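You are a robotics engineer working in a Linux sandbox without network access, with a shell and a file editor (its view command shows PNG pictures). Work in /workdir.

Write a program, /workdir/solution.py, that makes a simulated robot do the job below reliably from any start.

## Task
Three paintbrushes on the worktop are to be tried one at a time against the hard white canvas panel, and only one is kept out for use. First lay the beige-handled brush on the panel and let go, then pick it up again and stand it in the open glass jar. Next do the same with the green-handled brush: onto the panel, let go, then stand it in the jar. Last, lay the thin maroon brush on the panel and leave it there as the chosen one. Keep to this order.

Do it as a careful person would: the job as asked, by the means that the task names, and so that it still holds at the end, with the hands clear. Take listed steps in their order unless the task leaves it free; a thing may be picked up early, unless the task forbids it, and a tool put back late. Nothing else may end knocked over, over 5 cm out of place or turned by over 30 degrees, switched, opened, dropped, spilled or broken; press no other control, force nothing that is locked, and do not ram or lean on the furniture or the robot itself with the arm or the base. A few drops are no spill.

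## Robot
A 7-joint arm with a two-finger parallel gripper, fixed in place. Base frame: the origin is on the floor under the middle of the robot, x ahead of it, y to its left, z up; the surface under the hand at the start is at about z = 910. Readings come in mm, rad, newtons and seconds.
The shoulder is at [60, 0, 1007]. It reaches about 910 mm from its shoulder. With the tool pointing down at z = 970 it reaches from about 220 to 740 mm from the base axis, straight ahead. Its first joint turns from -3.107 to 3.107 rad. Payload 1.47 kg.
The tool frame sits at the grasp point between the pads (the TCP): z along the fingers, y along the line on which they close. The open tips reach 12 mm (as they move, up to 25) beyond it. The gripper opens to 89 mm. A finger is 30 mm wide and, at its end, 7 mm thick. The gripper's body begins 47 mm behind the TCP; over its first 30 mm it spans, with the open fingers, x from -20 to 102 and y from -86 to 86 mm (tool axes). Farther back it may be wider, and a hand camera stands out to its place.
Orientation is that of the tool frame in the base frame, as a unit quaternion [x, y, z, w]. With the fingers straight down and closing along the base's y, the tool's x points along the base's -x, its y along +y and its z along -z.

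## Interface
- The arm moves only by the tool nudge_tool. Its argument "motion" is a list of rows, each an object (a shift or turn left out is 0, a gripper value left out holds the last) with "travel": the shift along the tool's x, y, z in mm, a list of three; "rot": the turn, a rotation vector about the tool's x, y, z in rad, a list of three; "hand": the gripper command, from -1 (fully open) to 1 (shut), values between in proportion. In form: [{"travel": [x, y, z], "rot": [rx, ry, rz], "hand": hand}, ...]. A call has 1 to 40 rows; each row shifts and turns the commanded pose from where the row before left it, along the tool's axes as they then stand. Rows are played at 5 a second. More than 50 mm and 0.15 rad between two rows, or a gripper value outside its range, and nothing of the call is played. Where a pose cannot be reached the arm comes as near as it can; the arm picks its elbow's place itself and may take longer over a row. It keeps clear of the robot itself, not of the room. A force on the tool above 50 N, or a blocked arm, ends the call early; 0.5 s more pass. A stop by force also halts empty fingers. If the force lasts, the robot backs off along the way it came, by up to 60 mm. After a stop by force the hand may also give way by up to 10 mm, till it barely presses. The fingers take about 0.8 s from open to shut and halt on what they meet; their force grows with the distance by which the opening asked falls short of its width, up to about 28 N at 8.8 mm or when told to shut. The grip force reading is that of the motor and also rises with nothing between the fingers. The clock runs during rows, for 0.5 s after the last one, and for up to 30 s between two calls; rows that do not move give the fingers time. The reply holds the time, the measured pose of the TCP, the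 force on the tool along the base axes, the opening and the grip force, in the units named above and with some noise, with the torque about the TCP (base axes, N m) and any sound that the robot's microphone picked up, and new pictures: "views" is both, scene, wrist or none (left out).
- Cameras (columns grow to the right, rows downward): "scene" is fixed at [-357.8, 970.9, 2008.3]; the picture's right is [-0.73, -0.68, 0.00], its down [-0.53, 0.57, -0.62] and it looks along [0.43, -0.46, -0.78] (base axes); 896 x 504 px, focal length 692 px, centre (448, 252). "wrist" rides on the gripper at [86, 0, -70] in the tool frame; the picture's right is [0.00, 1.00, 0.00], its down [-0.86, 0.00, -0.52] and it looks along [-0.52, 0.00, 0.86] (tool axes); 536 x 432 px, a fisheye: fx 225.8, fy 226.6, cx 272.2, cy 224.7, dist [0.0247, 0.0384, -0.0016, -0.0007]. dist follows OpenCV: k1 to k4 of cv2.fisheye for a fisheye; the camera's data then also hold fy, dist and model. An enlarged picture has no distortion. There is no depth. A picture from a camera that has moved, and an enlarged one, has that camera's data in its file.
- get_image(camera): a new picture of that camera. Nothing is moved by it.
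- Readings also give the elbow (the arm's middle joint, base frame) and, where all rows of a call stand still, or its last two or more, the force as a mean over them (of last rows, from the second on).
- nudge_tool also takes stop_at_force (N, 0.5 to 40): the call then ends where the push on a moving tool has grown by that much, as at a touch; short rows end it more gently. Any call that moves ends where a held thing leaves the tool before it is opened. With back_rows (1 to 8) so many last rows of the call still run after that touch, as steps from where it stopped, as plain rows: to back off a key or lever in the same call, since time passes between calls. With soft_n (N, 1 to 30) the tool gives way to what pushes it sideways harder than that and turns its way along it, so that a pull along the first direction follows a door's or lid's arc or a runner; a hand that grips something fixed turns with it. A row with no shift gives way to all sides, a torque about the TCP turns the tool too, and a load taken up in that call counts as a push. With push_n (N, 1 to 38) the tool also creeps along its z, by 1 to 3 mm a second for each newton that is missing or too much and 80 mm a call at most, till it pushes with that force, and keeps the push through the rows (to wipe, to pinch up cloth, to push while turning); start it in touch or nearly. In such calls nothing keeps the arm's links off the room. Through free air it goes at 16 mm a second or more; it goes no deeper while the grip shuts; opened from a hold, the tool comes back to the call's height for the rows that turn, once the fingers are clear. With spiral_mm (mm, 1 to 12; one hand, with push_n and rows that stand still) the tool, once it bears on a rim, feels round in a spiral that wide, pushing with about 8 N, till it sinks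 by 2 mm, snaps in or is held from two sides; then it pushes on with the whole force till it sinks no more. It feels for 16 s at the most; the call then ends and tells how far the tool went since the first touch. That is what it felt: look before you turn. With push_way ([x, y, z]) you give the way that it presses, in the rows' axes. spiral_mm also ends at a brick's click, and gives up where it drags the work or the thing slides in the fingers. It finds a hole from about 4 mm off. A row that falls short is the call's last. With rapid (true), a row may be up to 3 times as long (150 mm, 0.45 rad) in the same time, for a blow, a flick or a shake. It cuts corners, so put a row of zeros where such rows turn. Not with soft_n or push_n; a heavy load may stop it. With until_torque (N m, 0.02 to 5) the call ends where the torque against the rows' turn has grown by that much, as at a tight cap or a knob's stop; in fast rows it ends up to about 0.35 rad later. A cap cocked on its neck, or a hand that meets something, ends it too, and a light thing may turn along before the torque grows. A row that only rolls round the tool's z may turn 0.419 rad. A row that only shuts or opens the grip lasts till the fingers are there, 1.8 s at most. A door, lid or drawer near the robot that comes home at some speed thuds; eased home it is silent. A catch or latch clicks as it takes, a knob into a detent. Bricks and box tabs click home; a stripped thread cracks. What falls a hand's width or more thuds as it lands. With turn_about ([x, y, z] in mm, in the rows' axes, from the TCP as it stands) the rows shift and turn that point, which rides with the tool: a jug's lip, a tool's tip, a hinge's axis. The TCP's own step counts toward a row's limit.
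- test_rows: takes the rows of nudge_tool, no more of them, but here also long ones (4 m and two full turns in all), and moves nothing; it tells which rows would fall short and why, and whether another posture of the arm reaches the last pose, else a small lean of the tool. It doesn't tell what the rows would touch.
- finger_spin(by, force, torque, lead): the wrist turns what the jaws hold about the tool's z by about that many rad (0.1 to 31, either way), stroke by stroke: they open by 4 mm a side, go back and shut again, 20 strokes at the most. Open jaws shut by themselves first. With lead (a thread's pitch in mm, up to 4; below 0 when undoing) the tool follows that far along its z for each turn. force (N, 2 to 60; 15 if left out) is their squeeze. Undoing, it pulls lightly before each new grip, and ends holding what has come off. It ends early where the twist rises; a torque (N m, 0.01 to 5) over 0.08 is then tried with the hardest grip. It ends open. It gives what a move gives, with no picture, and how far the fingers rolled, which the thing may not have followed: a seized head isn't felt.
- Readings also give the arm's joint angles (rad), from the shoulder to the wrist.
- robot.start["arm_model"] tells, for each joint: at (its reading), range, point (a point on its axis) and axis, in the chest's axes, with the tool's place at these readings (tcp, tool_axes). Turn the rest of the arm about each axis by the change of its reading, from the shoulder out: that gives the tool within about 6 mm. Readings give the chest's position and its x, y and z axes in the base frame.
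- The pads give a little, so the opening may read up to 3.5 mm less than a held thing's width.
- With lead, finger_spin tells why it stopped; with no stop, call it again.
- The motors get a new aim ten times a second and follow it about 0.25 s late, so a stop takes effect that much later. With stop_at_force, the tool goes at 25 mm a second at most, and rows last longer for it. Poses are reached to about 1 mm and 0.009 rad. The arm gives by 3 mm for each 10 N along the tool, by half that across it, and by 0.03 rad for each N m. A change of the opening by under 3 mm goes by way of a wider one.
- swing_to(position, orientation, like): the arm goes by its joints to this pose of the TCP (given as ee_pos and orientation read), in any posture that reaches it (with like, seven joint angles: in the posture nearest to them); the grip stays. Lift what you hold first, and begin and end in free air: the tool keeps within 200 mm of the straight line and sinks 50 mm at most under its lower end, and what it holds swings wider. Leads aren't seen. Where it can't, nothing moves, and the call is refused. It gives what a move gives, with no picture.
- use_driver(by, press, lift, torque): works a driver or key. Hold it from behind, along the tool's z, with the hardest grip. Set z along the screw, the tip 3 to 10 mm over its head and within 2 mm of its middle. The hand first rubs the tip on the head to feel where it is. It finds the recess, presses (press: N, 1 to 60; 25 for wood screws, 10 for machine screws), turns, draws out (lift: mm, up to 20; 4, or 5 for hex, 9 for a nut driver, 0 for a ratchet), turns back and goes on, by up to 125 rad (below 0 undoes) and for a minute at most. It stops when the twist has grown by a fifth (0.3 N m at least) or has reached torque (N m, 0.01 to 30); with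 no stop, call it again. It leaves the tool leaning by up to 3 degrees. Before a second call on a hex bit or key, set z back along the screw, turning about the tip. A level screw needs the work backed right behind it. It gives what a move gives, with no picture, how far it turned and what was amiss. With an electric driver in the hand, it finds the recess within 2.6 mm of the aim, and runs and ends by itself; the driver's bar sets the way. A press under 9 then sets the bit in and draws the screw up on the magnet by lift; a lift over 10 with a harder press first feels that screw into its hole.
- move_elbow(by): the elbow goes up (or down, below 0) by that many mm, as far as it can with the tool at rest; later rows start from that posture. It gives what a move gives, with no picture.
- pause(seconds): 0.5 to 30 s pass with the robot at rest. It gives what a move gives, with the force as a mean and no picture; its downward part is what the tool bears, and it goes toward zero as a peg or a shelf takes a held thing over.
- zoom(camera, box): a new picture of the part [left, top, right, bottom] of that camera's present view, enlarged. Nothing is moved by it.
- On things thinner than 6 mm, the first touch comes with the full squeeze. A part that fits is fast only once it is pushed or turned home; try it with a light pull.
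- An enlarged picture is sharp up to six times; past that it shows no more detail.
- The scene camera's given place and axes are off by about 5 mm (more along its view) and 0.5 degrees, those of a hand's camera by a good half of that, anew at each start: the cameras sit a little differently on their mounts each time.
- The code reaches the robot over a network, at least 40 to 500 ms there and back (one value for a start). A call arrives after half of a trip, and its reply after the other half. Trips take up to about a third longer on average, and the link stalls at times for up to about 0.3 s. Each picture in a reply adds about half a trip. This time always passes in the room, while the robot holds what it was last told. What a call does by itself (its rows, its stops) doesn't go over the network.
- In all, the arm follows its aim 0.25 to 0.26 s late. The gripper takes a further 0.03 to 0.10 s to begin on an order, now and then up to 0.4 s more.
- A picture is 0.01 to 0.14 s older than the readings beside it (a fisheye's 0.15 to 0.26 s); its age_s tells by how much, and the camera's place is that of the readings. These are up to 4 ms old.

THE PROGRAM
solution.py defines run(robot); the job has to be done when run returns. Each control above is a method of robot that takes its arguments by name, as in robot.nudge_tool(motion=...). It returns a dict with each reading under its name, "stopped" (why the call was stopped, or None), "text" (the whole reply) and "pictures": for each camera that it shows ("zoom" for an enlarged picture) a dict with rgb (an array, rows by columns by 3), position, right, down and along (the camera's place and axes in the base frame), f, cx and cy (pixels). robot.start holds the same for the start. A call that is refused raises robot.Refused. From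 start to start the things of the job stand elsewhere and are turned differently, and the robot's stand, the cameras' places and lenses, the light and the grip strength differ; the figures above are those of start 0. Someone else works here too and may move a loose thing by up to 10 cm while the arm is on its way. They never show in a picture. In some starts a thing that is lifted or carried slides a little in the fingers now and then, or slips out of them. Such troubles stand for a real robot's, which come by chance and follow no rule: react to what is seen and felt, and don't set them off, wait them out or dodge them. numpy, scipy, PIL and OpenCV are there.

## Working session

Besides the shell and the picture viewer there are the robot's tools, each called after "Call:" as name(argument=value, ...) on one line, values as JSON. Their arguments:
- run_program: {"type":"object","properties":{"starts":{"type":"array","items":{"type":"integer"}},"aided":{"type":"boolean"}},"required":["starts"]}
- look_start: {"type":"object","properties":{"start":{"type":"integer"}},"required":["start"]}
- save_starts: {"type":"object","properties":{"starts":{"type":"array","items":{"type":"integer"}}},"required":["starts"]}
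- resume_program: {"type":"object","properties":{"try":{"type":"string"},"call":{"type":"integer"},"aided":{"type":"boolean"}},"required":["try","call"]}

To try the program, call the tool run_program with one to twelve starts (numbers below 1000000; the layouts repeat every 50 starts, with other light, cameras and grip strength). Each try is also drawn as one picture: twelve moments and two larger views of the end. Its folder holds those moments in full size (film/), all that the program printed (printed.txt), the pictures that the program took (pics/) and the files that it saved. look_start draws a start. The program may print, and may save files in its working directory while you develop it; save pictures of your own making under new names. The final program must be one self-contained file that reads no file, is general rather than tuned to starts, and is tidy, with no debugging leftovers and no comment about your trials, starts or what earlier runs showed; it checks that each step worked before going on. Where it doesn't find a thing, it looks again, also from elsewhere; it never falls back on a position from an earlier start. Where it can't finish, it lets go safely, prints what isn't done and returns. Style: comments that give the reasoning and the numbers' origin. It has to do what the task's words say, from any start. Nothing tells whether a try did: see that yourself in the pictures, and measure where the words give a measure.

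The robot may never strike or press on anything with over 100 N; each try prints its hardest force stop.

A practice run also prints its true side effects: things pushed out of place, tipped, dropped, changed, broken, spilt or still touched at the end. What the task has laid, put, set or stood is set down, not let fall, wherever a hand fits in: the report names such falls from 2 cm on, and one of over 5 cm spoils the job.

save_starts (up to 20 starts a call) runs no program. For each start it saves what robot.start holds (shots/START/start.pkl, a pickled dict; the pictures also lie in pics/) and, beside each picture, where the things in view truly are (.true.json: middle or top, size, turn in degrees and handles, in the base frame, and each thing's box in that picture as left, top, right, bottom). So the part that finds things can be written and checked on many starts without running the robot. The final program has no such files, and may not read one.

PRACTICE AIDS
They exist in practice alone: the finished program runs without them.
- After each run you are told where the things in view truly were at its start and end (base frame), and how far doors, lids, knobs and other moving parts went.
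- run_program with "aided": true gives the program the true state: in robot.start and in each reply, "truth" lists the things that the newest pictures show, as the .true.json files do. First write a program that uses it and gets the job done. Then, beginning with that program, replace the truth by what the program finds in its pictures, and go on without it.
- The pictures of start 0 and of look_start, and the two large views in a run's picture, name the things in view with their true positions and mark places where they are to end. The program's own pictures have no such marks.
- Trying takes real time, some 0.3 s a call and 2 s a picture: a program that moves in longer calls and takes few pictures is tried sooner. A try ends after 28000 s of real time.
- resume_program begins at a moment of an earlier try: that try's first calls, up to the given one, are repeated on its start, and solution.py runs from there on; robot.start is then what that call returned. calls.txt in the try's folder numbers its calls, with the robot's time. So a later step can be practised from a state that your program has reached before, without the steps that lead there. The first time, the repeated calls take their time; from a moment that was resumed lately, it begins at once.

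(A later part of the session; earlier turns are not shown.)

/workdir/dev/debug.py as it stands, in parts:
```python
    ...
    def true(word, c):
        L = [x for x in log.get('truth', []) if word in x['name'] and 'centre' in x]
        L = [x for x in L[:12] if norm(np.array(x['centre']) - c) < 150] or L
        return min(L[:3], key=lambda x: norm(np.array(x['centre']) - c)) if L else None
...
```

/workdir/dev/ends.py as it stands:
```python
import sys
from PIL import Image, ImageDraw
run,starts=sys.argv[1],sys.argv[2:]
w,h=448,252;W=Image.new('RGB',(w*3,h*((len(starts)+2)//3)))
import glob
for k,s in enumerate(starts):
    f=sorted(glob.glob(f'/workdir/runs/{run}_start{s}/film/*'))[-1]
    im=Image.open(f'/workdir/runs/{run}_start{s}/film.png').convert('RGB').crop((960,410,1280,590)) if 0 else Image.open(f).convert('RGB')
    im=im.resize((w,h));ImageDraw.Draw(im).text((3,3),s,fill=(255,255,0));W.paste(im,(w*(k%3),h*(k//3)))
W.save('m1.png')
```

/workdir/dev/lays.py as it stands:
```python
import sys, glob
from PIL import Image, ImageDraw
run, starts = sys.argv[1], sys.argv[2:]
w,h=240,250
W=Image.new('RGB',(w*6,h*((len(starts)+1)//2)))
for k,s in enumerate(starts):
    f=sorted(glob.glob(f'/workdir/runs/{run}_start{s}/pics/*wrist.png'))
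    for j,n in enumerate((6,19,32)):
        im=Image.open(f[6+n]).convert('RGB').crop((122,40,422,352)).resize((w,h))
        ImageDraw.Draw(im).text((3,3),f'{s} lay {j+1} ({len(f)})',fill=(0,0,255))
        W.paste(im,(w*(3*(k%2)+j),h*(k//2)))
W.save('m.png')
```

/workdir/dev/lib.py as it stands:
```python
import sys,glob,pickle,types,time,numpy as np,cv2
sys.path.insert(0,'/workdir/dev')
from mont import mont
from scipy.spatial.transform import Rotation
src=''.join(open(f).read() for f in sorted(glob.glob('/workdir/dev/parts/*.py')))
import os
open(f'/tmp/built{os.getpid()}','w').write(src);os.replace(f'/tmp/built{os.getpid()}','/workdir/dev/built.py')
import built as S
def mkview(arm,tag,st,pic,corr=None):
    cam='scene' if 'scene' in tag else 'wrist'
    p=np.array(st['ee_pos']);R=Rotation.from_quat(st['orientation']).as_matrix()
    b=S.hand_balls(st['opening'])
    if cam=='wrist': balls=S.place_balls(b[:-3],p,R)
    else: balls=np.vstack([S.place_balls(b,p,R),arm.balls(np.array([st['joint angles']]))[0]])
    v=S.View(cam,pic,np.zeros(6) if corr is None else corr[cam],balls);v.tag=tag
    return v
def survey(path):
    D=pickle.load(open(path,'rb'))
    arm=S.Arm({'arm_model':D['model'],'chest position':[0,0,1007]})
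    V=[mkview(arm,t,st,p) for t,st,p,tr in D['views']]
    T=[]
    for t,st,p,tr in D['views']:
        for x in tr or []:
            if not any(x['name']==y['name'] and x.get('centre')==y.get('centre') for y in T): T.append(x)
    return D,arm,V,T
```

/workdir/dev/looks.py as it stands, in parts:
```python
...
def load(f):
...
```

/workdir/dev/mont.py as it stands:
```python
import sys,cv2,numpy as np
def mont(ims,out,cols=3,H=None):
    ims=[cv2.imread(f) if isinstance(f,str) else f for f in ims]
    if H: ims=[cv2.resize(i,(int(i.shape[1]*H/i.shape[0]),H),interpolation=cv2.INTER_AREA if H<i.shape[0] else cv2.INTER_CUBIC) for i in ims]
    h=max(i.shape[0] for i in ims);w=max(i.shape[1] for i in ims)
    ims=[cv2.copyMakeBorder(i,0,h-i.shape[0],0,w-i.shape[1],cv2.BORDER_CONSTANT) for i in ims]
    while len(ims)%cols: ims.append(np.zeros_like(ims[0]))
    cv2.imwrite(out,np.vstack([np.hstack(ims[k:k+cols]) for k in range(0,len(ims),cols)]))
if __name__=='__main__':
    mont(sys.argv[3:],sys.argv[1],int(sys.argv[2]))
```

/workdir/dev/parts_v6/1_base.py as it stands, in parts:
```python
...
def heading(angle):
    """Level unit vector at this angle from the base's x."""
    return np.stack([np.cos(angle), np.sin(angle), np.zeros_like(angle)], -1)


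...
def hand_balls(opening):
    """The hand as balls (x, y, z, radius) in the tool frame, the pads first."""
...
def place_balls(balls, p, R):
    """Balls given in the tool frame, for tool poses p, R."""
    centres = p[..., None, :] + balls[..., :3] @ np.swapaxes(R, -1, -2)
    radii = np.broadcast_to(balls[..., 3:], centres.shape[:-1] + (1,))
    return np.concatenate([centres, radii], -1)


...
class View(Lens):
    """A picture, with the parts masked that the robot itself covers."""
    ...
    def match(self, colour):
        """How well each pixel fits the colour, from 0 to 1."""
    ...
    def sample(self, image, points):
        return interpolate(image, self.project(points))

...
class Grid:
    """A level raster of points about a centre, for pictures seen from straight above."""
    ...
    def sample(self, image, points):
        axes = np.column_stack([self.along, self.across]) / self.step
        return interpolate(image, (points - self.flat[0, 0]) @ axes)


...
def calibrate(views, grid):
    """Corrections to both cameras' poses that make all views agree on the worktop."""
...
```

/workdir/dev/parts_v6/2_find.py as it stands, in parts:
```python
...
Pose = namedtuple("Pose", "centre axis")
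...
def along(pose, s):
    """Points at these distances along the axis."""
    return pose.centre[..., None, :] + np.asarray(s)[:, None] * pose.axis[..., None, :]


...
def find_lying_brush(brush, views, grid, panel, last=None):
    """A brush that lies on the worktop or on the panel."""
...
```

View /workdir/dev/m.png

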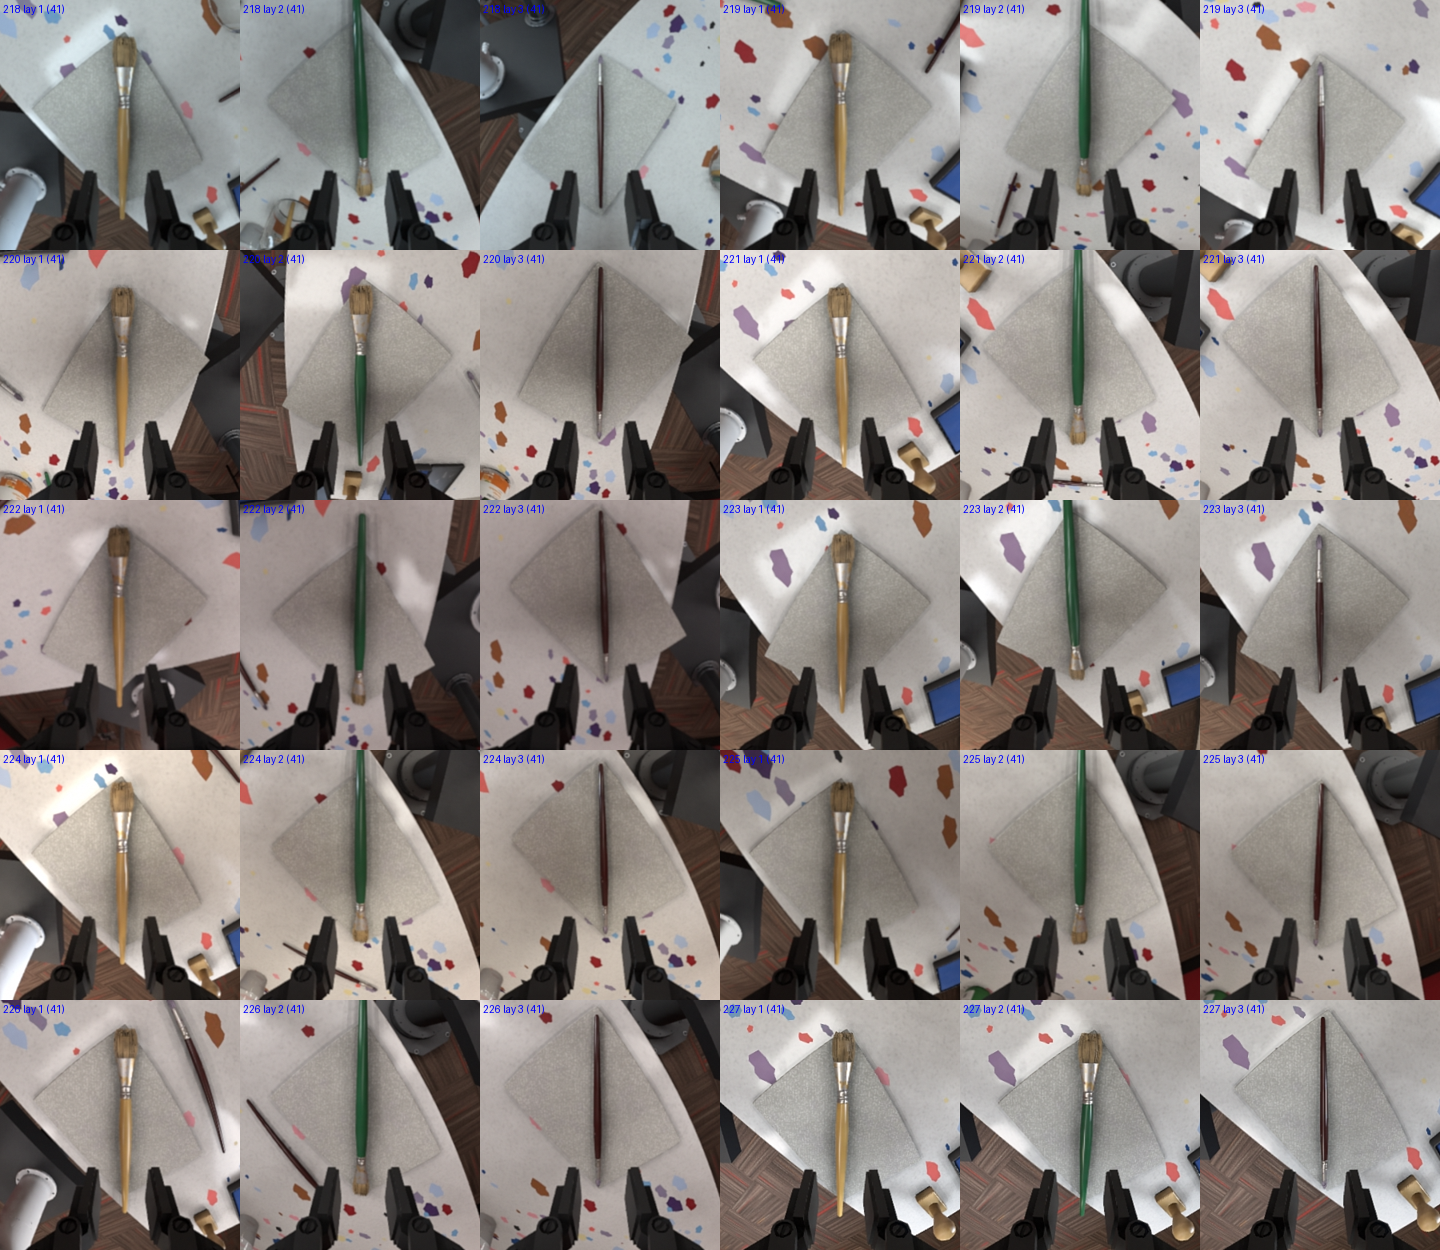

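View /workdir/dev/m1.png

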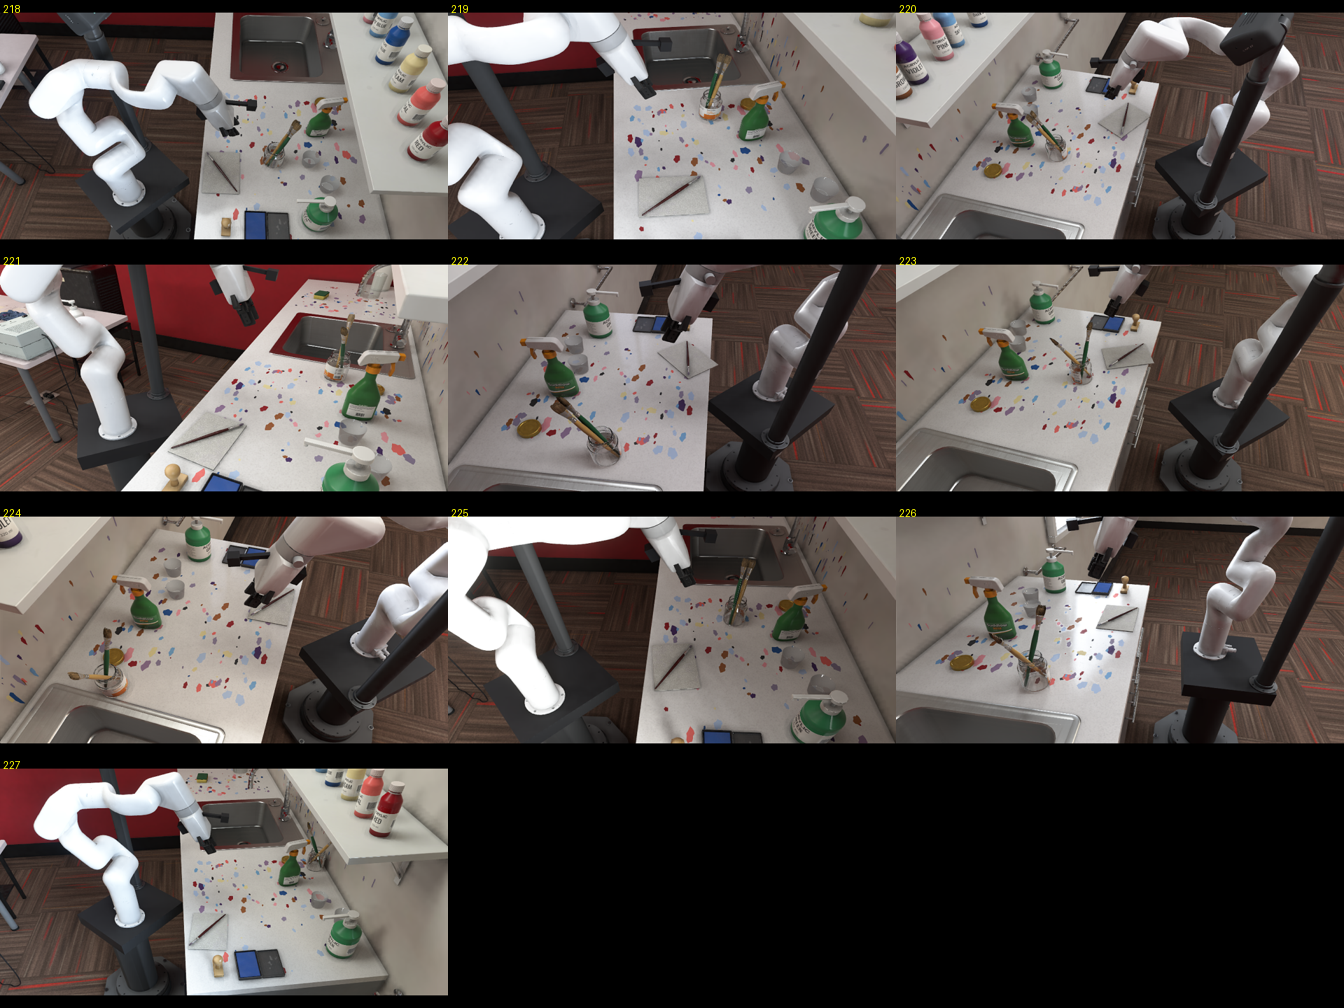

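Call:
run_program(starts=[228,229,230,231,232,233,234,235,236,237])

```text
start 228: the program ran to its end; ended at 405 s after 285 calls; force stops 0; side effects: none; picture: runs/027_start228/film.png
truly, at the start (base frame, mm): flat paintbrush middle [357.0, 363.0, 917.0], turned 77.0 degrees; small canvas panel middle [474.0, 80.0, 912.0], turned 0.0 degrees; brush jar top [636.0, 215.0, 914.0], turned 173.0 degrees; flat paintbrush middle [543.0, 320.0, 917.0], turned 90.0 degrees; short maroon paintbrush middle [650.0, 72.0, 914.0], turned -147.0 degrees; glass jar middle [636.0, 215.0, 961.0], turned 173.0 degrees; water mister middle [768.0, 245.0, 1022.0], turned -170.0 degrees; water mister trigger middle [798.0, 251.0, 1090.0], turned to -0.0 degrees (shut 0.0, open 20.0)
truly, at the end (base frame, mm): flat paintbrush middle [650.0, 233.0, 1023.0], turned 45.0 degrees; small canvas panel middle [475.0, 79.0, 912.0], turned 2.0 degrees; brush jar top [636.0, 215.0, 914.0], turned 173.0 degrees; flat paintbrush middle [657.0, 222.0, 1024.0], turned 38.0 degrees; short maroon paintbrush middle [468.0, 66.0, 918.0], turned -124.0 degrees; glass jar middle [636.0, 215.0, 961.0], turned 173.0 degrees; water mister trigger middle [798.0, 251.0, 1090.0], turned to -0.0 degrees (shut 0.0, open 20.0); water mister middle [768.0, 245.0, 1022.0], turned -170.0 degrees; rubber stamp middle [428.0, -175.0, 949.0], turned -90.0 degrees; ink pad middle [558.0, -170.0, 918.0], turned -90.0 degrees; top sink unit drawer middle [575.0, 67.0, 787.0], slid to 0.0 (shut 0.0, open 475.0)
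truly, parts that move: water mister trigger turns from 0 (shut) to 20 (open) degrees: -0 at the start, -0 to -0 on the way, -0 at the end; green paint pump head slides from 0 (shut) to 20 (open) mm: -0 at the start, -0 to -0 on the way, -0 at the end; top sink unit drawer slides from 0 (shut) to 475 (open) mm: 0 at the start, 0 to 0 on the way, 0 at the end; second sink unit drawer slides from 0 (shut) to 475 (open) mm: 0 at the start, 0 to 0 on the way, 0 at the end
Done: two brushes stand in the jar, the maroon one lies on the panel.

start 229: the program ran to its end; ended at 470 s after 281 calls; force stops 0; side effects: none; picture: runs/027_start229/film.png
truly, at the start (base frame, mm): flat paintbrush middle [64.0, 365.0, 917.0], turned 136.0 degrees; small canvas panel middle [245.0, 231.0, 912.0], turned -135.0 degrees; brush jar top [81.0, 597.0, 914.0], turned -48.0 degrees; flat paintbrush middle [57.0, 472.0, 917.0], turned 139.0 degrees; short maroon paintbrush middle [384.0, 316.0, 914.0], turned 107.0 degrees; green paint pump head middle [575.0, 313.0, 1095.0], slid to -0.0 (shut 0.0, open 20.0); rubber stamp middle [426.0, 108.0, 949.0], turned -45.0 degrees; mixing cup middle [427.0, 491.0, 936.0], turned 135.0 degrees; ink pad middle [515.0, 203.0, 918.0], turned -45.0 degrees; water mister trigger middle [387.0, 671.0, 1090.0], turned to -0.0 degrees (shut 0.0, open 20.0); green paint pump middle [590.0, 328.0, 988.0], turned -45.0 degrees; water mister middle [370.0, 646.0, 1022.0], turned -125.0 degrees; mixing cup middle [538.0, 453.0, 936.0], turned 135.0 degrees; glass jar middle [81.0, 597.0, 961.0], turned -48.0 degrees
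truly, at the end (base frame, mm): flat paintbrush middle [64.0, 611.0, 1023.0], turned 134.0 degrees; small canvas panel middle [246.0, 231.0, 912.0], turned -135.0 degrees; flat paintbrush middle [75.0, 618.0, 1025.0], turned 128.0 degrees; short maroon paintbrush middle [247.0, 230.0, 918.0], turned 100.0 degrees; glass jar middle [81.0, 597.0, 961.0], turned -49.0 degrees; water mister trigger middle [387.0, 671.0, 1090.0], turned to -0.0 degrees (shut 0.0, open 20.0); water mister middle [370.0, 646.0, 1022.0], turned -125.0 degrees; mixing cup middle [427.0, 491.0, 936.0], turned 135.0 degrees; green paint pump head middle [575.0, 313.0, 1095.0], slid to -0.0 (shut 0.0, open 20.0)
truly, parts that move: green paint pump head slides from 0 (shut) to 20 (open) mm: -0 at the start, -0 to -0 on the way, -0 at the end; water mister trigger turns from 0 (shut) to 20 (open) degrees: -0 at the start, -0 to -0 on the way, -0 at the end; tap spout turns from 0 (shut) to 60 (open) degrees: 0 at the start, 0 to 0 on the way, 0 at the end
Done: two brushes stand in the jar, the maroon one lies on the panel.

start 230: the program ran to its end; ended at 409 s after 273 calls; force stops 0; side effects: none; picture: runs/027_start230/film.png
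truly, at the start (base frame, mm): flat paintbrush middle [85.0, 467.0, 917.0], turned 135.0 degrees; small canvas panel middle [308.0, 293.0, 912.0], turned -135.0 degrees; brush jar top [341.0, 624.0, 914.0], turned -121.0 degrees; flat paintbrush middle [150.0, 593.0, 917.0], turned 117.0 degrees; short maroon paintbrush middle [360.0, 465.0, 914.0], turned 121.0 degrees; glass jar middle [341.0, 624.0, 961.0], turned -121.0 degrees
truly, at the end (base frame, mm): flat paintbrush middle [345.0, 645.0, 1023.0], turned 85.0 degrees; small canvas panel middle [305.0, 294.0, 912.0], turned -135.0 degrees; brush jar top [341.0, 624.0, 914.0], turned -121.0 degrees; flat paintbrush middle [332.0, 644.0, 1025.0], turned 91.0 degrees; short maroon paintbrush middle [303.0, 295.0, 918.0], turned 100.0 degrees; glass jar middle [341.0, 624.0, 961.0], turned -121.0 degrees; mixing cup middle [490.0, 554.0, 936.0], turned 135.0 degrees; green paint pump head middle [638.0, 376.0, 1095.0], slid to -0.0 (shut 0.0, open 20.0); water mister trigger middle [458.0, 741.0, 1090.0], turned to -0.0 degrees (shut 0.0, open 20.0); water mister middle [441.0, 716.0, 1022.0], turned -125.0 degrees; rubber stamp middle [497.0, 179.0, 949.0], turned -45.0 degrees; mixing cup middle [601.0, 516.0, 936.0], turned 135.0 degrees; ink pad middle [585.0, 274.0, 918.0], turned -45.0 degrees; green paint pump middle [653.0, 391.0, 988.0], turned -45.0 degrees; top sink unit drawer middle [430.0, 453.0, 787.0], slid to 0.0 (shut 0.0, open 475.0)
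truly, parts that move: water mister trigger turns from 0 (shut) to 20 (open) degrees: -0 at the start, -0 to -0 on the way, -0 at the end; green paint pump head slides from 0 (shut) to 20 (open) mm: -0 at the start, -0 to -0 on the way, -0 at the end; top sink unit drawer slides from 0 (shut) to 475 (open) mm: 0 at the start, 0 to 0 on the way, 0 at the end; second sink unit drawer slides from 0 (shut) to 475 (open) mm: 0 at the start, 0 to 0 on the way, 0 at the end
Done: two brushes stand in the jar, the maroon one lies on the panel.

start 231: the program ran to its end; ended at 383 s after 275 calls; force stops 0; side effects: none; picture: runs/027_start231/film.png
truly, at the start (base frame, mm): flat paintbrush middle [97.0, 446.0, 917.0], turned 104.0 degrees; small canvas panel middle [384.0, 316.0, 912.0], turned -128.0 degrees; brush jar top [293.0, 704.0, 914.0], turned 144.0 degrees; flat paintbrush middle [193.0, 576.0, 917.0], turned 157.0 degrees; short maroon paintbrush middle [506.0, 448.0, 914.0], turned -96.0 degrees
truly, at the end (base frame, mm): flat paintbrush middle [305.0, 722.0, 1023.0], turned 54.0 degrees; small canvas panel middle [388.0, 319.0, 912.0], turned -127.0 degrees; brush jar top [293.0, 704.0, 914.0], turned 144.0 degrees; flat paintbrush middle [314.0, 713.0, 1025.0], turned 47.0 degrees; short maroon paintbrush middle [389.0, 319.0, 918.0], turned -73.0 degrees; water mister trigger middle [423.0, 706.0, 1090.0], turned to -0.0 degrees (shut 0.0, open 20.0); water mister middle [405.0, 681.0, 1022.0], turned -125.0 degrees; glass jar middle [293.0, 704.0, 961.0], turned 144.0 degrees; rubber stamp middle [462.0, 144.0, 949.0], turned -45.0 degrees; top sink unit drawer middle [395.0, 418.0, 787.0], slid to 0.0 (shut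 0.0, open 475.0)
truly, parts that move: water mister trigger turns from 0 (shut) to 20 (open) degrees: -0 at the start, -0 to -0 on the way, -0 at the end; green paint pump head slides from 0 (shut) to 20 (open) mm: -0 at the start, -0 to -0 on the way, -0 at the end; top sink unit drawer slides from 0 (shut) to 475 (open) mm: 0 at the start, 0 to 0 on the way, 0 at the end; second sink unit drawer slides from 0 (shut) to 475 (open) mm: 0 at the start, 0 to 0 on the way, 0 at the end; tap lever turns from 0 (shut) to 40 (open) degrees: -0 at the start, -0 to -0 on the way, -0 at the end
Done: two brushes stand in the jar, the maroon one lies on the panel.

start 232: the program ran to its end; ended at 387 s after 276 calls; force stops 0; side effects: none; picture: runs/027_start232/film.png
truly, at the start (base frame, mm): flat paintbrush middle [435.0, 319.0, 917.0], turned 92.0 degrees; small canvas panel middle [471.0, 51.0, 912.0], turned -97.0 degrees; brush jar top [728.0, 447.0, 914.0], turned -4.0 degrees; flat paintbrush middle [619.0, 409.0, 917.0], turned 99.0 degrees; short maroon paintbrush middle [709.0, 72.0, 914.0], turned -15.0 degrees; rubber stamp middle [478.0, -175.0, 949.0], turned -90.0 degrees; ink pad middle [608.0, -170.0, 918.0], turned -90.0 degrees
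truly, at the end (base frame, mm): flat paintbrush middle [718.0, 467.0, 1023.0], turned 112.0 degrees; small canvas panel middle [471.0, 52.0, 912.0], turned -97.0 degrees; brush jar top [728.0, 447.0, 914.0], turned -4.0 degrees; flat paintbrush middle [724.0, 425.0, 1025.0], turned -123.0 degrees; short maroon paintbrush middle [470.0, 49.0, 918.0], turned -42.0 degrees; water mister trigger middle [848.0, 251.0, 1090.0], turned to -0.0 degrees (shut 0.0, open 20.0); water mister middle [818.0, 245.0, 1022.0], turned -170.0 degrees; glass jar middle [728.0, 447.0, 961.0], turned -4.0 degrees
truly, parts that move: green paint pump head slides from 0 (shut) to 20 (open) mm: -0 at the start, -0 to -0 on the way, -0 at the end; water mister trigger turns from 0 (shut) to 20 (open) degrees: -0 at the start, -0 to -0 on the way, -0 at the end; tap spout turns from 0 (shut) to 60 (open) degrees: 0 at the start, 0 to 0 on the way, 0 at the end; tap lever turns from 0 (shut) to 40 (open) degrees: -0 at the start, -0 to -0 on the way, -0 at the end
Done: two brushes stand in the jar, the maroon one lies on the panel.

start 233: the program ran to its end; ended at 439 s after 278 calls; force stops 0; side effects: none; picture: runs/027_start233/film.png
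truly, at the start (base frame, mm): flat paintbrush middle [487.0, -51.0, 917.0], turned -75.0 degrees; small canvas panel middle [344.0, -262.0, 912.0], turned -153.0 degrees; brush jar top [723.0, -453.0, 914.0], turned 153.0 degrees; flat paintbrush middle [597.0, -144.0, 917.0], turned 45.0 degrees; short maroon paintbrush middle [422.0, -430.0, 914.0], turned 25.0 degrees; rubber stamp middle [143.0, -391.0, 949.0], turned -135.0 degrees; water mister trigger middle [706.0, -352.0, 1090.0], turned to -0.0 degrees (shut 0.0, open 20.0); water mister middle [681.0, -335.0, 1022.0], turned 145.0 degrees
truly, at the end (base frame, mm): flat paintbrush middle [733.0, -433.0, 1023.0], turned 71.0 degrees; small canvas panel middle [345.0, -262.0, 912.0], turned -154.0 degrees; brush jar top [723.0, -453.0, 914.0], turned 153.0 degrees; flat paintbrush middle [704.0, -463.0, 1024.0], turned -131.0 degrees; short maroon paintbrush middle [342.0, -265.0, 918.0], turned 81.0 degrees; rubber stamp middle [143.0, -391.0, 949.0], turned -135.0 degrees; water mister trigger middle [706.0, -352.0, 1090.0], turned to -0.0 degrees (shut 0.0, open 20.0); water mister middle [681.0, -335.0, 1022.0], turned 145.0 degrees; ink pad middle [239.0, -479.0, 918.0], turned -135.0 degrees
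truly, parts that move: water mister trigger turns from 0 (shut) to 20 (open) degrees: -0 at the start, -0 to -0 on the way, -0 at the end; green paint pump head slides from 0 (shut) to 20 (open) mm: -0 at the start, -0 to -0 on the way, -0 at the end
Done: two brushes stand in the jar, the maroon one lies on the panel.

start 234: the program ran to its end; ended at 476 s after 274 calls; force stops 0; side effects: none; picture: runs/027_start234/film.png
truly, at the start (base frame, mm): flat paintbrush middle [46.0, 462.0, 917.0], turned 142.0 degrees; small canvas panel middle [277.0, 356.0, 912.0], turned 107.0 degrees; brush jar top [138.0, 756.0, 914.0], turned 6.0 degrees; flat paintbrush middle [146.0, 562.0, 917.0], turned 113.0 degrees; short maroon paintbrush middle [362.0, 499.0, 914.0], turned 133.0 degrees; rubber stamp middle [391.0, 144.0, 949.0], turned -45.0 degrees; ink pad middle [479.0, 239.0, 918.0], turned -45.0 degrees; green paint pump middle [646.0, 455.0, 988.0], turned -45.0 degrees
truly, at the end (base frame, mm): flat paintbrush middle [119.0, 768.0, 1024.0], turned 158.0 degrees; small canvas panel middle [277.0, 356.0, 912.0], turned 108.0 degrees; brush jar top [138.0, 756.0, 914.0], turned 6.0 degrees; flat paintbrush middle [160.0, 760.0, 1024.0], turned 31.0 degrees; short maroon paintbrush middle [278.0, 356.0, 918.0], turned 163.0 degrees; water mister trigger middle [352.0, 706.0, 1090.0], turned to -0.0 degrees (shut 0.0, open 20.0); water mister middle [334.0, 681.0, 1022.0], turned -125.0 degrees; glass jar middle [138.0, 756.0, 961.0], turned 6.0 degrees
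truly, parts that move: green paint pump head slides from 0 (shut) to 20 (open) mm: -0 at the start, -0 to -0 on the way, -0 at the end; water mister trigger turns from 0 (shut) to 20 (open) degrees: -0 at the start, -0 to -0 on the way, -0 at the end; tap spout turns from 0 (shut) to 60 (open) degrees: 0 at the start, 0 to 0 on the way, 0 at the end; tap lever turns from 0 (shut) to 40 (open) degrees: -0 at the start, -0 to -0 on the way, -0 at the end
Done: two brushes stand in the jar, the maroon one lies on the panel.

start 235: the program ran to its end; ended at 353 s after 274 calls; force stops 0; side effects: none; picture: runs/027_start235/film.png
truly, at the start (base frame, mm): flat paintbrush middle [14.0, 561.0, 917.0], turned 155.0 degrees; small canvas panel middle [252.0, 325.0, 912.0], turned 107.0 degrees; brush jar top [136.0, 700.0, 914.0], turned 45.0 degrees; flat paintbrush middle [77.0, 628.0, 917.0], turned 133.0 degrees; short maroon paintbrush middle [321.0, 517.0, 914.0], turned 136.0 degrees; glass jar middle [136.0, 700.0, 961.0], turned 45.0 degrees; water mister middle [334.0, 681.0, 1022.0], turned -125.0 degrees; water mister trigger middle [352.0, 706.0, 1090.0], turned to -0.0 degrees (shut 0.0, open 20.0); top sink unit drawer middle [324.0, 418.0, 787.0], slid to 0.0 (shut 0.0, open 475.0); lid middle [247.0, 813.0, 917.0], turned 135.0 degrees
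truly, at the end (base frame, mm): flat paintbrush middle [123.0, 718.0, 1023.0], turned 131.0 degrees; small canvas panel middle [253.0, 325.0, 912.0], turned 108.0 degrees; brush jar top [136.0, 700.0, 914.0], turned 45.0 degrees; flat paintbrush middle [115.0, 707.0, 1025.0], turned 133.0 degrees; short maroon paintbrush middle [254.0, 324.0, 918.0], turned 163.0 degrees; glass jar middle [136.0, 700.0, 961.0], turned 45.0 degrees; water mister trigger middle [352.0, 706.0, 1090.0], turned to -0.0 degrees (shut 0.0, open 20.0); water mister middle [334.0, 681.0, 1022.0], turned -125.0 degrees
truly, parts that move: water mister trigger turns from 0 (shut) to 20 (open) degrees: -0 at the start, -0 to -0 on the way, -0 at the end; top sink unit drawer slides from 0 (shut) to 475 (open) mm: 0 at the start, 0 to 0 on the way, 0 at the end; green paint pump head slides from 0 (shut) to 20 (open) mm: -0 at the start, -0 to -0 on the way, -0 at the end; second sink unit drawer slides from 0 (shut) to 475 (open) mm: 0 at the start, 0 to 0 on the way, 0 at the end; tap spout turns from 0 (shut) to 60 (open) degrees: 0 at the start, 0 to 0 on the way, 0 at the end; tap lever turns from 0 (shut) to 40 (open) degrees: -0 at the start, -0 to -0 on the way, -0 at the end
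Done: two brushes stand in the jar, the maroon one lies on the panel.

start 236: the program ran to its end; ended at 370 s after 275 calls; force stops 0; side effects: none; picture: runs/027_start236/film.png
truly, at the start (base frame, mm): flat paintbrush middle [80.0, 506.0, 917.0], turned -177.0 degrees; small canvas panel middle [404.0, 346.0, 912.0], turned 167.0 degrees; brush jar top [147.0, 757.0, 914.0], turned 97.0 degrees; flat paintbrush middle [194.0, 576.0, 917.0], turned 135.0 degrees; short maroon paintbrush middle [446.0, 498.0, 914.0], turned 130.0 degrees; rubber stamp middle [462.0, 144.0, 949.0], turned -45.0 degrees; ink pad middle [550.0, 239.0, 918.0], turned -45.0 degrees; green paint pump head middle [684.0, 422.0, 1095.0], slid to -0.0 (shut 0.0, open 20.0); water mister trigger middle [423.0, 706.0, 1090.0], turned to -0.0 degrees (shut 0.0, open 20.0); water mister middle [405.0, 681.0, 1022.0], turned -125.0 degrees; top sink unit drawer middle [395.0, 418.0, 787.0], slid to 0.0 (shut 0.0, open 475.0); green paint pump middle [699.0, 437.0, 988.0], turned -45.0 degrees; mixing cup middle [536.0, 600.0, 936.0], turned 135.0 degrees
truly, at the end (base frame, mm): flat paintbrush middle [131.0, 771.0, 1023.0], turned 133.0 degrees; small canvas panel middle [410.0, 349.0, 912.0], turned 167.0 degrees; brush jar top [147.0, 757.0, 914.0], turned 97.0 degrees; flat paintbrush middle [162.0, 741.0, 1024.0], turned -70.0 degrees; short maroon paintbrush middle [411.0, 347.0, 918.0], turned 112.0 degrees; water mister trigger middle [423.0, 706.0, 1090.0], turned to -0.0 degrees (shut 0.0, open 20.0); water mister middle [405.0, 681.0, 1022.0], turned -125.0 degrees; glass jar middle [147.0, 757.0, 961.0], turned 97.0 degrees
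truly, parts that move: green paint pump head slides from 0 (shut) to 20 (open) mm: -0 at the start, -0 to -0 on the way, -0 at the end; water mister trigger turns from 0 (shut) to 20 (open) degrees: -0 at the start, -0 to -0 on the way, -0 at the end; top sink unit drawer slides from 0 (shut) to 475 (open) mm: 0 at the start, 0 to 0 on the way, 0 at the end; second sink unit drawer slides from 0 (shut) to 475 (open) mm: 0 at the start, 0 to 0 on the way, 0 at the end; third sink unit drawer slides from 0 (shut) to 475 (open) mm: 0 at the start, 0 to 0 on the way, 0 at the end; tap spout turns from 0 (shut) to 60 (open) degrees: 0 at the start, 0 to 0 on the way, 0 at the end; tap lever turns from 0 (shut) to 40 (open) degrees: -0 at the start, -0 to -0 on the way, -0 at the end
Done: two brushes stand in the jar, the maroon one lies on the panel.

start 237: the program ran to its end; ended at 394 s after 272 calls; force stops 0; side effects: none; picture: runs/027_start237/film.png
truly, at the start (base frame, mm): flat paintbrush middle [52.0, 433.0, 917.0], turned 135.0 degrees; small canvas panel middle [274.0, 260.0, 912.0], turned -135.0 degrees; brush jar top [194.0, 742.0, 914.0], turned 25.0 degrees; flat paintbrush middle [116.0, 543.0, 917.0], turned 121.0 degrees; short maroon paintbrush middle [322.0, 400.0, 914.0], turned 159.0 degrees; rubber stamp middle [462.0, 144.0, 949.0], turned -45.0 degrees; green paint pump head middle [604.0, 343.0, 1095.0], slid to -0.0 (shut 0.0, open 20.0); ink pad middle [550.0, 239.0, 918.0], turned -45.0 degrees; green paint pump middle [619.0, 358.0, 988.0], turned -45.0 degrees; mixing cup middle [457.0, 520.0, 936.0], turned 135.0 degrees
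truly, at the end (base frame, mm): flat paintbrush middle [181.0, 759.0, 1023.0], turned 131.0 degrees; small canvas panel middle [276.0, 260.0, 912.0], turned -135.0 degrees; brush jar top [194.0, 742.0, 914.0], turned 25.0 degrees; flat paintbrush middle [174.0, 749.0, 1025.0], turned 135.0 degrees; short maroon paintbrush middle [277.0, 259.0, 918.0], turned 100.0 degrees; water mister trigger middle [423.0, 706.0, 1090.0], turned to -0.0 degrees (shut 0.0, open 20.0); water mister middle [405.0, 681.0, 1022.0], turned -125.0 degrees; glass jar middle [194.0, 742.0, 961.0], turned 25.0 degrees; mixing cup middle [457.0, 520.0, 936.0], turned 135.0 degrees
truly, parts that move: green paint pump head slides from 0 (shut) to 20 (open) mm: -0 at the start, -0 to -0 on the way, -0 at the end; top sink unit drawer slides from 0 (shut) to 475 (open) mm: 0 at the start, 0 to 0 on the way, 0 at the end; water mister trigger turns from 0 (shut) to 20 (open) degrees: -0 at the start, -0 to -0 on the way, -0 at the end; second sink unit drawer slides from 0 (shut) to 475 (open) mm: 0 at the start, 0 to 0 on the way, 0 at the end; tap spout turns from 0 (shut) to 60 (open) degrees: 0 at the start, 0 to 0 on the way, 0 at the end; tap lever turns from 0 (shut) to 40 (open) degrees: -0 at the start, -0 to -0 on the way, -0 at the end
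Done: two brushes stand in the jar, the maroon one lies on the panel.
```

```bash
cd /workdir/dev; S="228 229 230 231 232 233 234 235 236 237"; python lays.py 027 $S; python ends.py 027 $S; cat ../runs/027_*/printed.txt | sort | uniq -c
```

```text
     10 Done: two brushes stand in the jar, the maroon one lies on the panel.
```

View /workdir/dev/m.png

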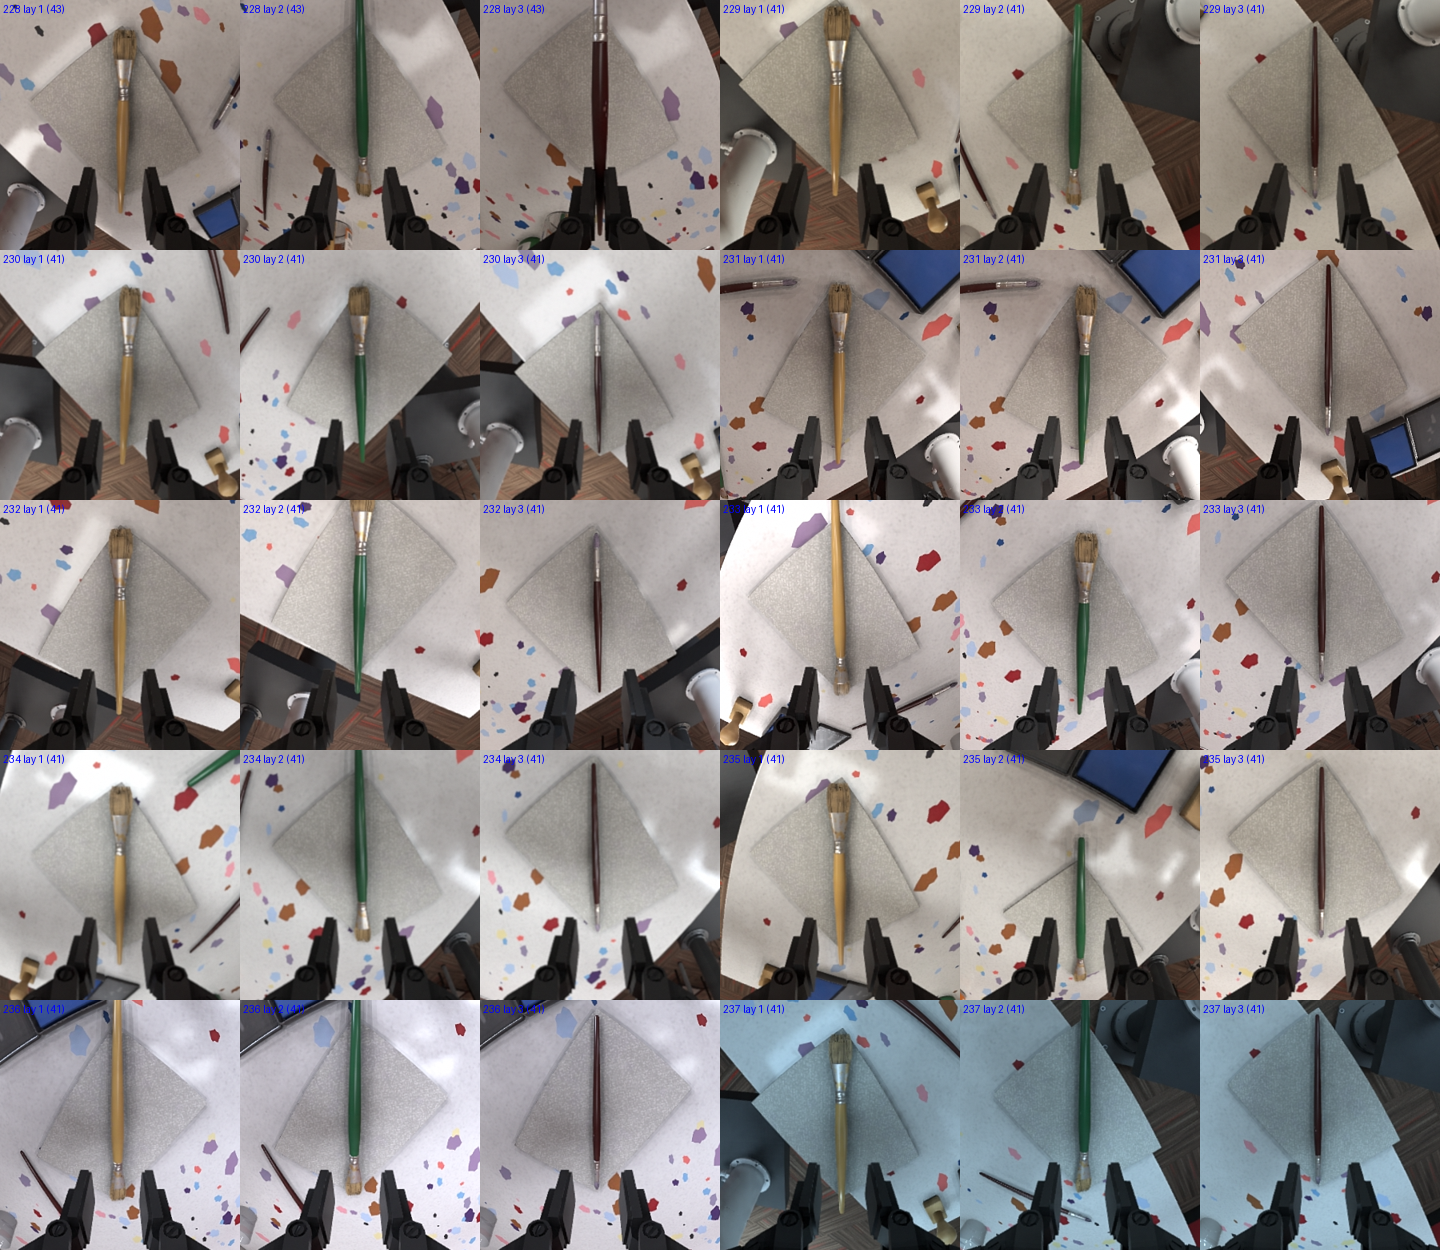

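View /workdir/dev/m1.png

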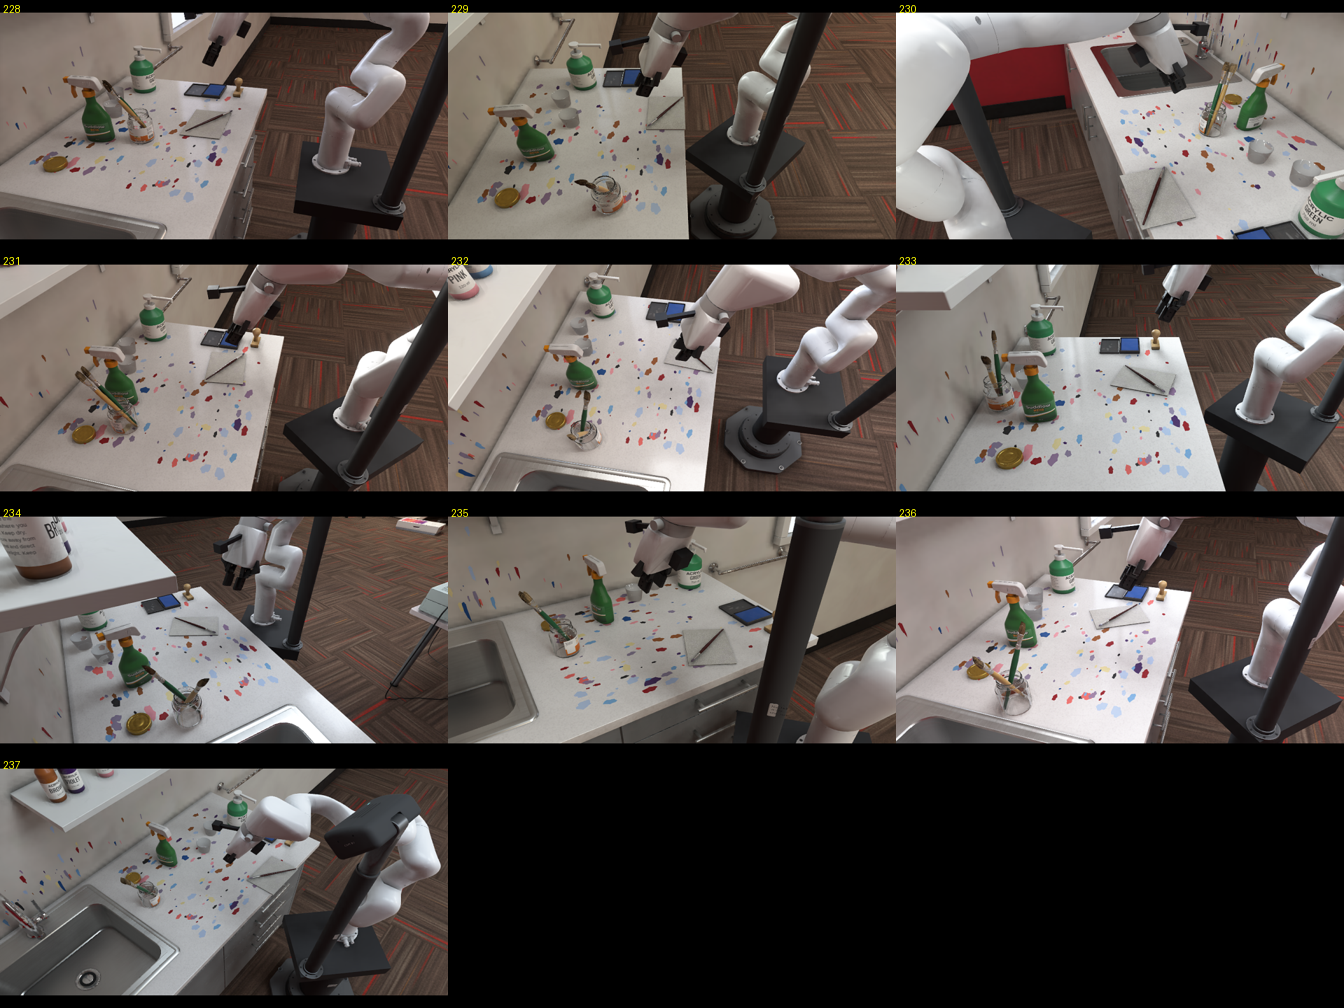

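```bash
cd /workdir/dev; python - <<'E'
import glob
from PIL import Image, ImageDraw
f=sorted(glob.glob('/workdir/runs/027_start228/pics/*wrist.png'))[32:41]
W=Image.new('RGB',(5*260,2*330))
for k,p in enumerate(f):
    im=Image.open(p).convert('RGB').crop((122,0,422,380)).resize((260,330));ImageDraw.Draw(im).text((3,3),p[-13:],fill=(0,0,255));W.paste(im,(260*(k%5),330*(k//5)))
W.save('m.png')
E
```

```text
(no output)
```

View /workdir/dev/m.png

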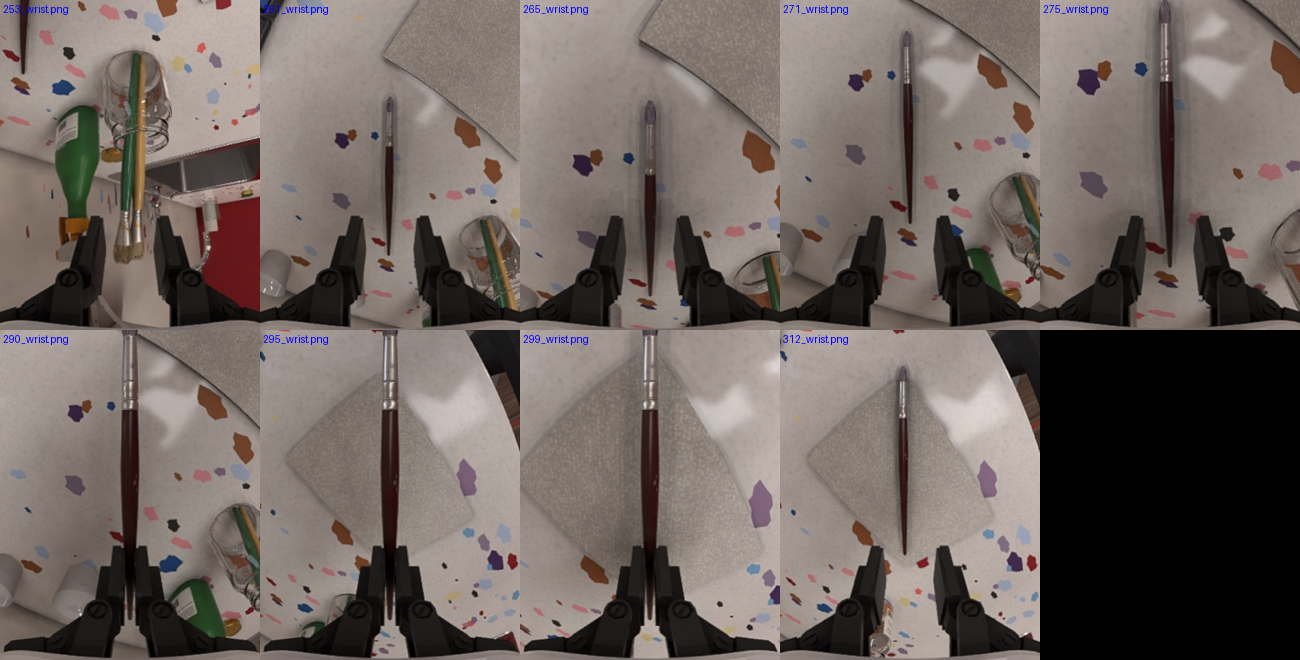

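```bash
cd /workdir/dev; ls ../runs/027_start228/pics | grep png | tr '\n' ' ' | cut -c1-420; echo; cat ../runs/027_start228/pics/265_wrist.json | tr -d ' \n'; echo; cat ../runs/027_start228/pics/266_zoom.json | tr -d ' \n'; echo
cat > t63.py <<'E'
from lib import *
import json
from PIL import Image
def pic(f,opening=32,corr=None,hand=None):
    d=json.load(open(f[:-4]+'.json'));d={k:(np.array(v) if isinstance(v,list) else v) for k,v in d.items()}
    d['rgb']=np.array(Image.open(f).convert('RGB'))
    cam='wrist' if d['position'][2]<1500 else 'scene'
    if cam=='wrist':
        A=np.column_stack([d[k] for k in('right','down','along')]);C=np.array([[0,1,0],[-.857,0,-.515],[-.515,0,.857]]).T
        R=A@np.linalg.inv(C);p=d['position']-R@S.CAMERA;hand=(p,R)
        balls=S.place_balls(S.hand_balls(opening)[:-3],p,R)
    elif hand is not None:
        balls=S.place_balls(np.vstack([S.hand_balls(opening),[(0,0,z,50) for z in(-200,-250,-300)]]),*hand)
    else: balls=np.array([[0,0,-9e3,1.]])
    v=S.View(cam,d,np.zeros(6) if corr is None else corr[cam],balls);v.hand=hand
    return v
if __name__=='__main__':
    D='/workdir/runs/027_start228/pics/'
    F=sorted(glob.glob(D+'*zoom.png'))[:12];V=[pic(f,89) for f in F]
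    grid=S.Grid(np.array([620,60,910.]),np.array([0,1.,0]),(640,330),1.5)
    corr=S.calibrate(V,grid);print(corr)
    M=S.MAROON_BRUSH;panel=S.Pose(np.array([475,79,914.]),np.array([0,1.,0]));true=S.Pose(np.array([650,72,914.3]),S.heading(np.radians(-147.)))
    ims=[]
    for n in (261,265,271,275):
        w=pic(D+f'{n}_wrist.png',32,corr);z=pic(D+f'{n+1}_zoom.png',32,corr,w.hand)
        pose,sc=S.find_lying_brush(M,[w,z],S.Grid(true.centre,np.array([0,1.,0]),(230,230),1.5),panel,true)
        print(n,((pose.centre-true.centre)@true.axis).round(1),(pose.axis@true.axis).round(2),sc.round(2))
        for v in (w,z):
            pts=S.along(true,np.arange(-130,130,.5))[:,None]+np.arange(-25,25,.5)[:,None]*np.cross(S.UP,true.axis)
            ims+=[v.sample(v.data['rgb'],pts)[::-1,:,::-1].astype(np.uint8),np.uint8(np.dstack([v.sample(v.match(M.colour),pts)*255]*2+[(1-v.sample(v.free,pts))*150+v.sample(v.match(M.colour),pts)*100]))[::-1]]
    cv2.imwrite('m.png',np.hstack(ims))
E
python t63.py
```

```text
000_scene.png 000_wrist.png 007_wrist.png 008_zoom.png 009_zoom.png 013_wrist.png 014_zoom.png 015_zoom.png 019_wrist.png 020_zoom.png 021_zoom.png 024_wrist.png 025_zoom.png 026_zoom.png 030_wrist.png 031_zoom.png 032_zoom.png 035_wrist.png 036_zoom.png 037_zoom.png 046_wrist.png 047_zoom.png 051_wrist.png 052_zoom.png 068_wrist.png 069_zoom.png 073_wrist.png 074_zoom.png 077_wrist.png 079_zoom.png 092_wrist.png 093

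{"position":[559.6,12.6,1030.1],"right":[-0.5457,0.8379,0.0019],"down":[0.7187,0.4669,0.5151],"along":[0.4308,0.2825,-0.8571],"f":225.8,"cx":272.2,"cy":224.7,"fy":226.6,"dist":[0.0247,0.0384,-0.0016,-0.0007],"model":"fisheye","age_s":0.176}
{"position":[181.1,935.0,1479.3],"right":[-0.9669,-0.2553,0.0],"down":[-0.137,0.5189,-0.8438],"along":[0.2154,-0.8158,-0.5367],"f":2179.6,"cx":923.4,"cy":294.0,"age_s":0.03}
{'wrist': array([-1.70258668e+00,  8.09567394e+00,  3.82616372e+00,  1.72193355e-03,
       -1.83153215e-03,  1.50725731e-03]), 'scene': array([0., 0., 0., 0., 0., 0.])}
261 -4.5 1.0 0.26
265 -6.1 1.0 0.4
271 -6.4 1.0 0.59
275 86.4 -0.88 0.25
```

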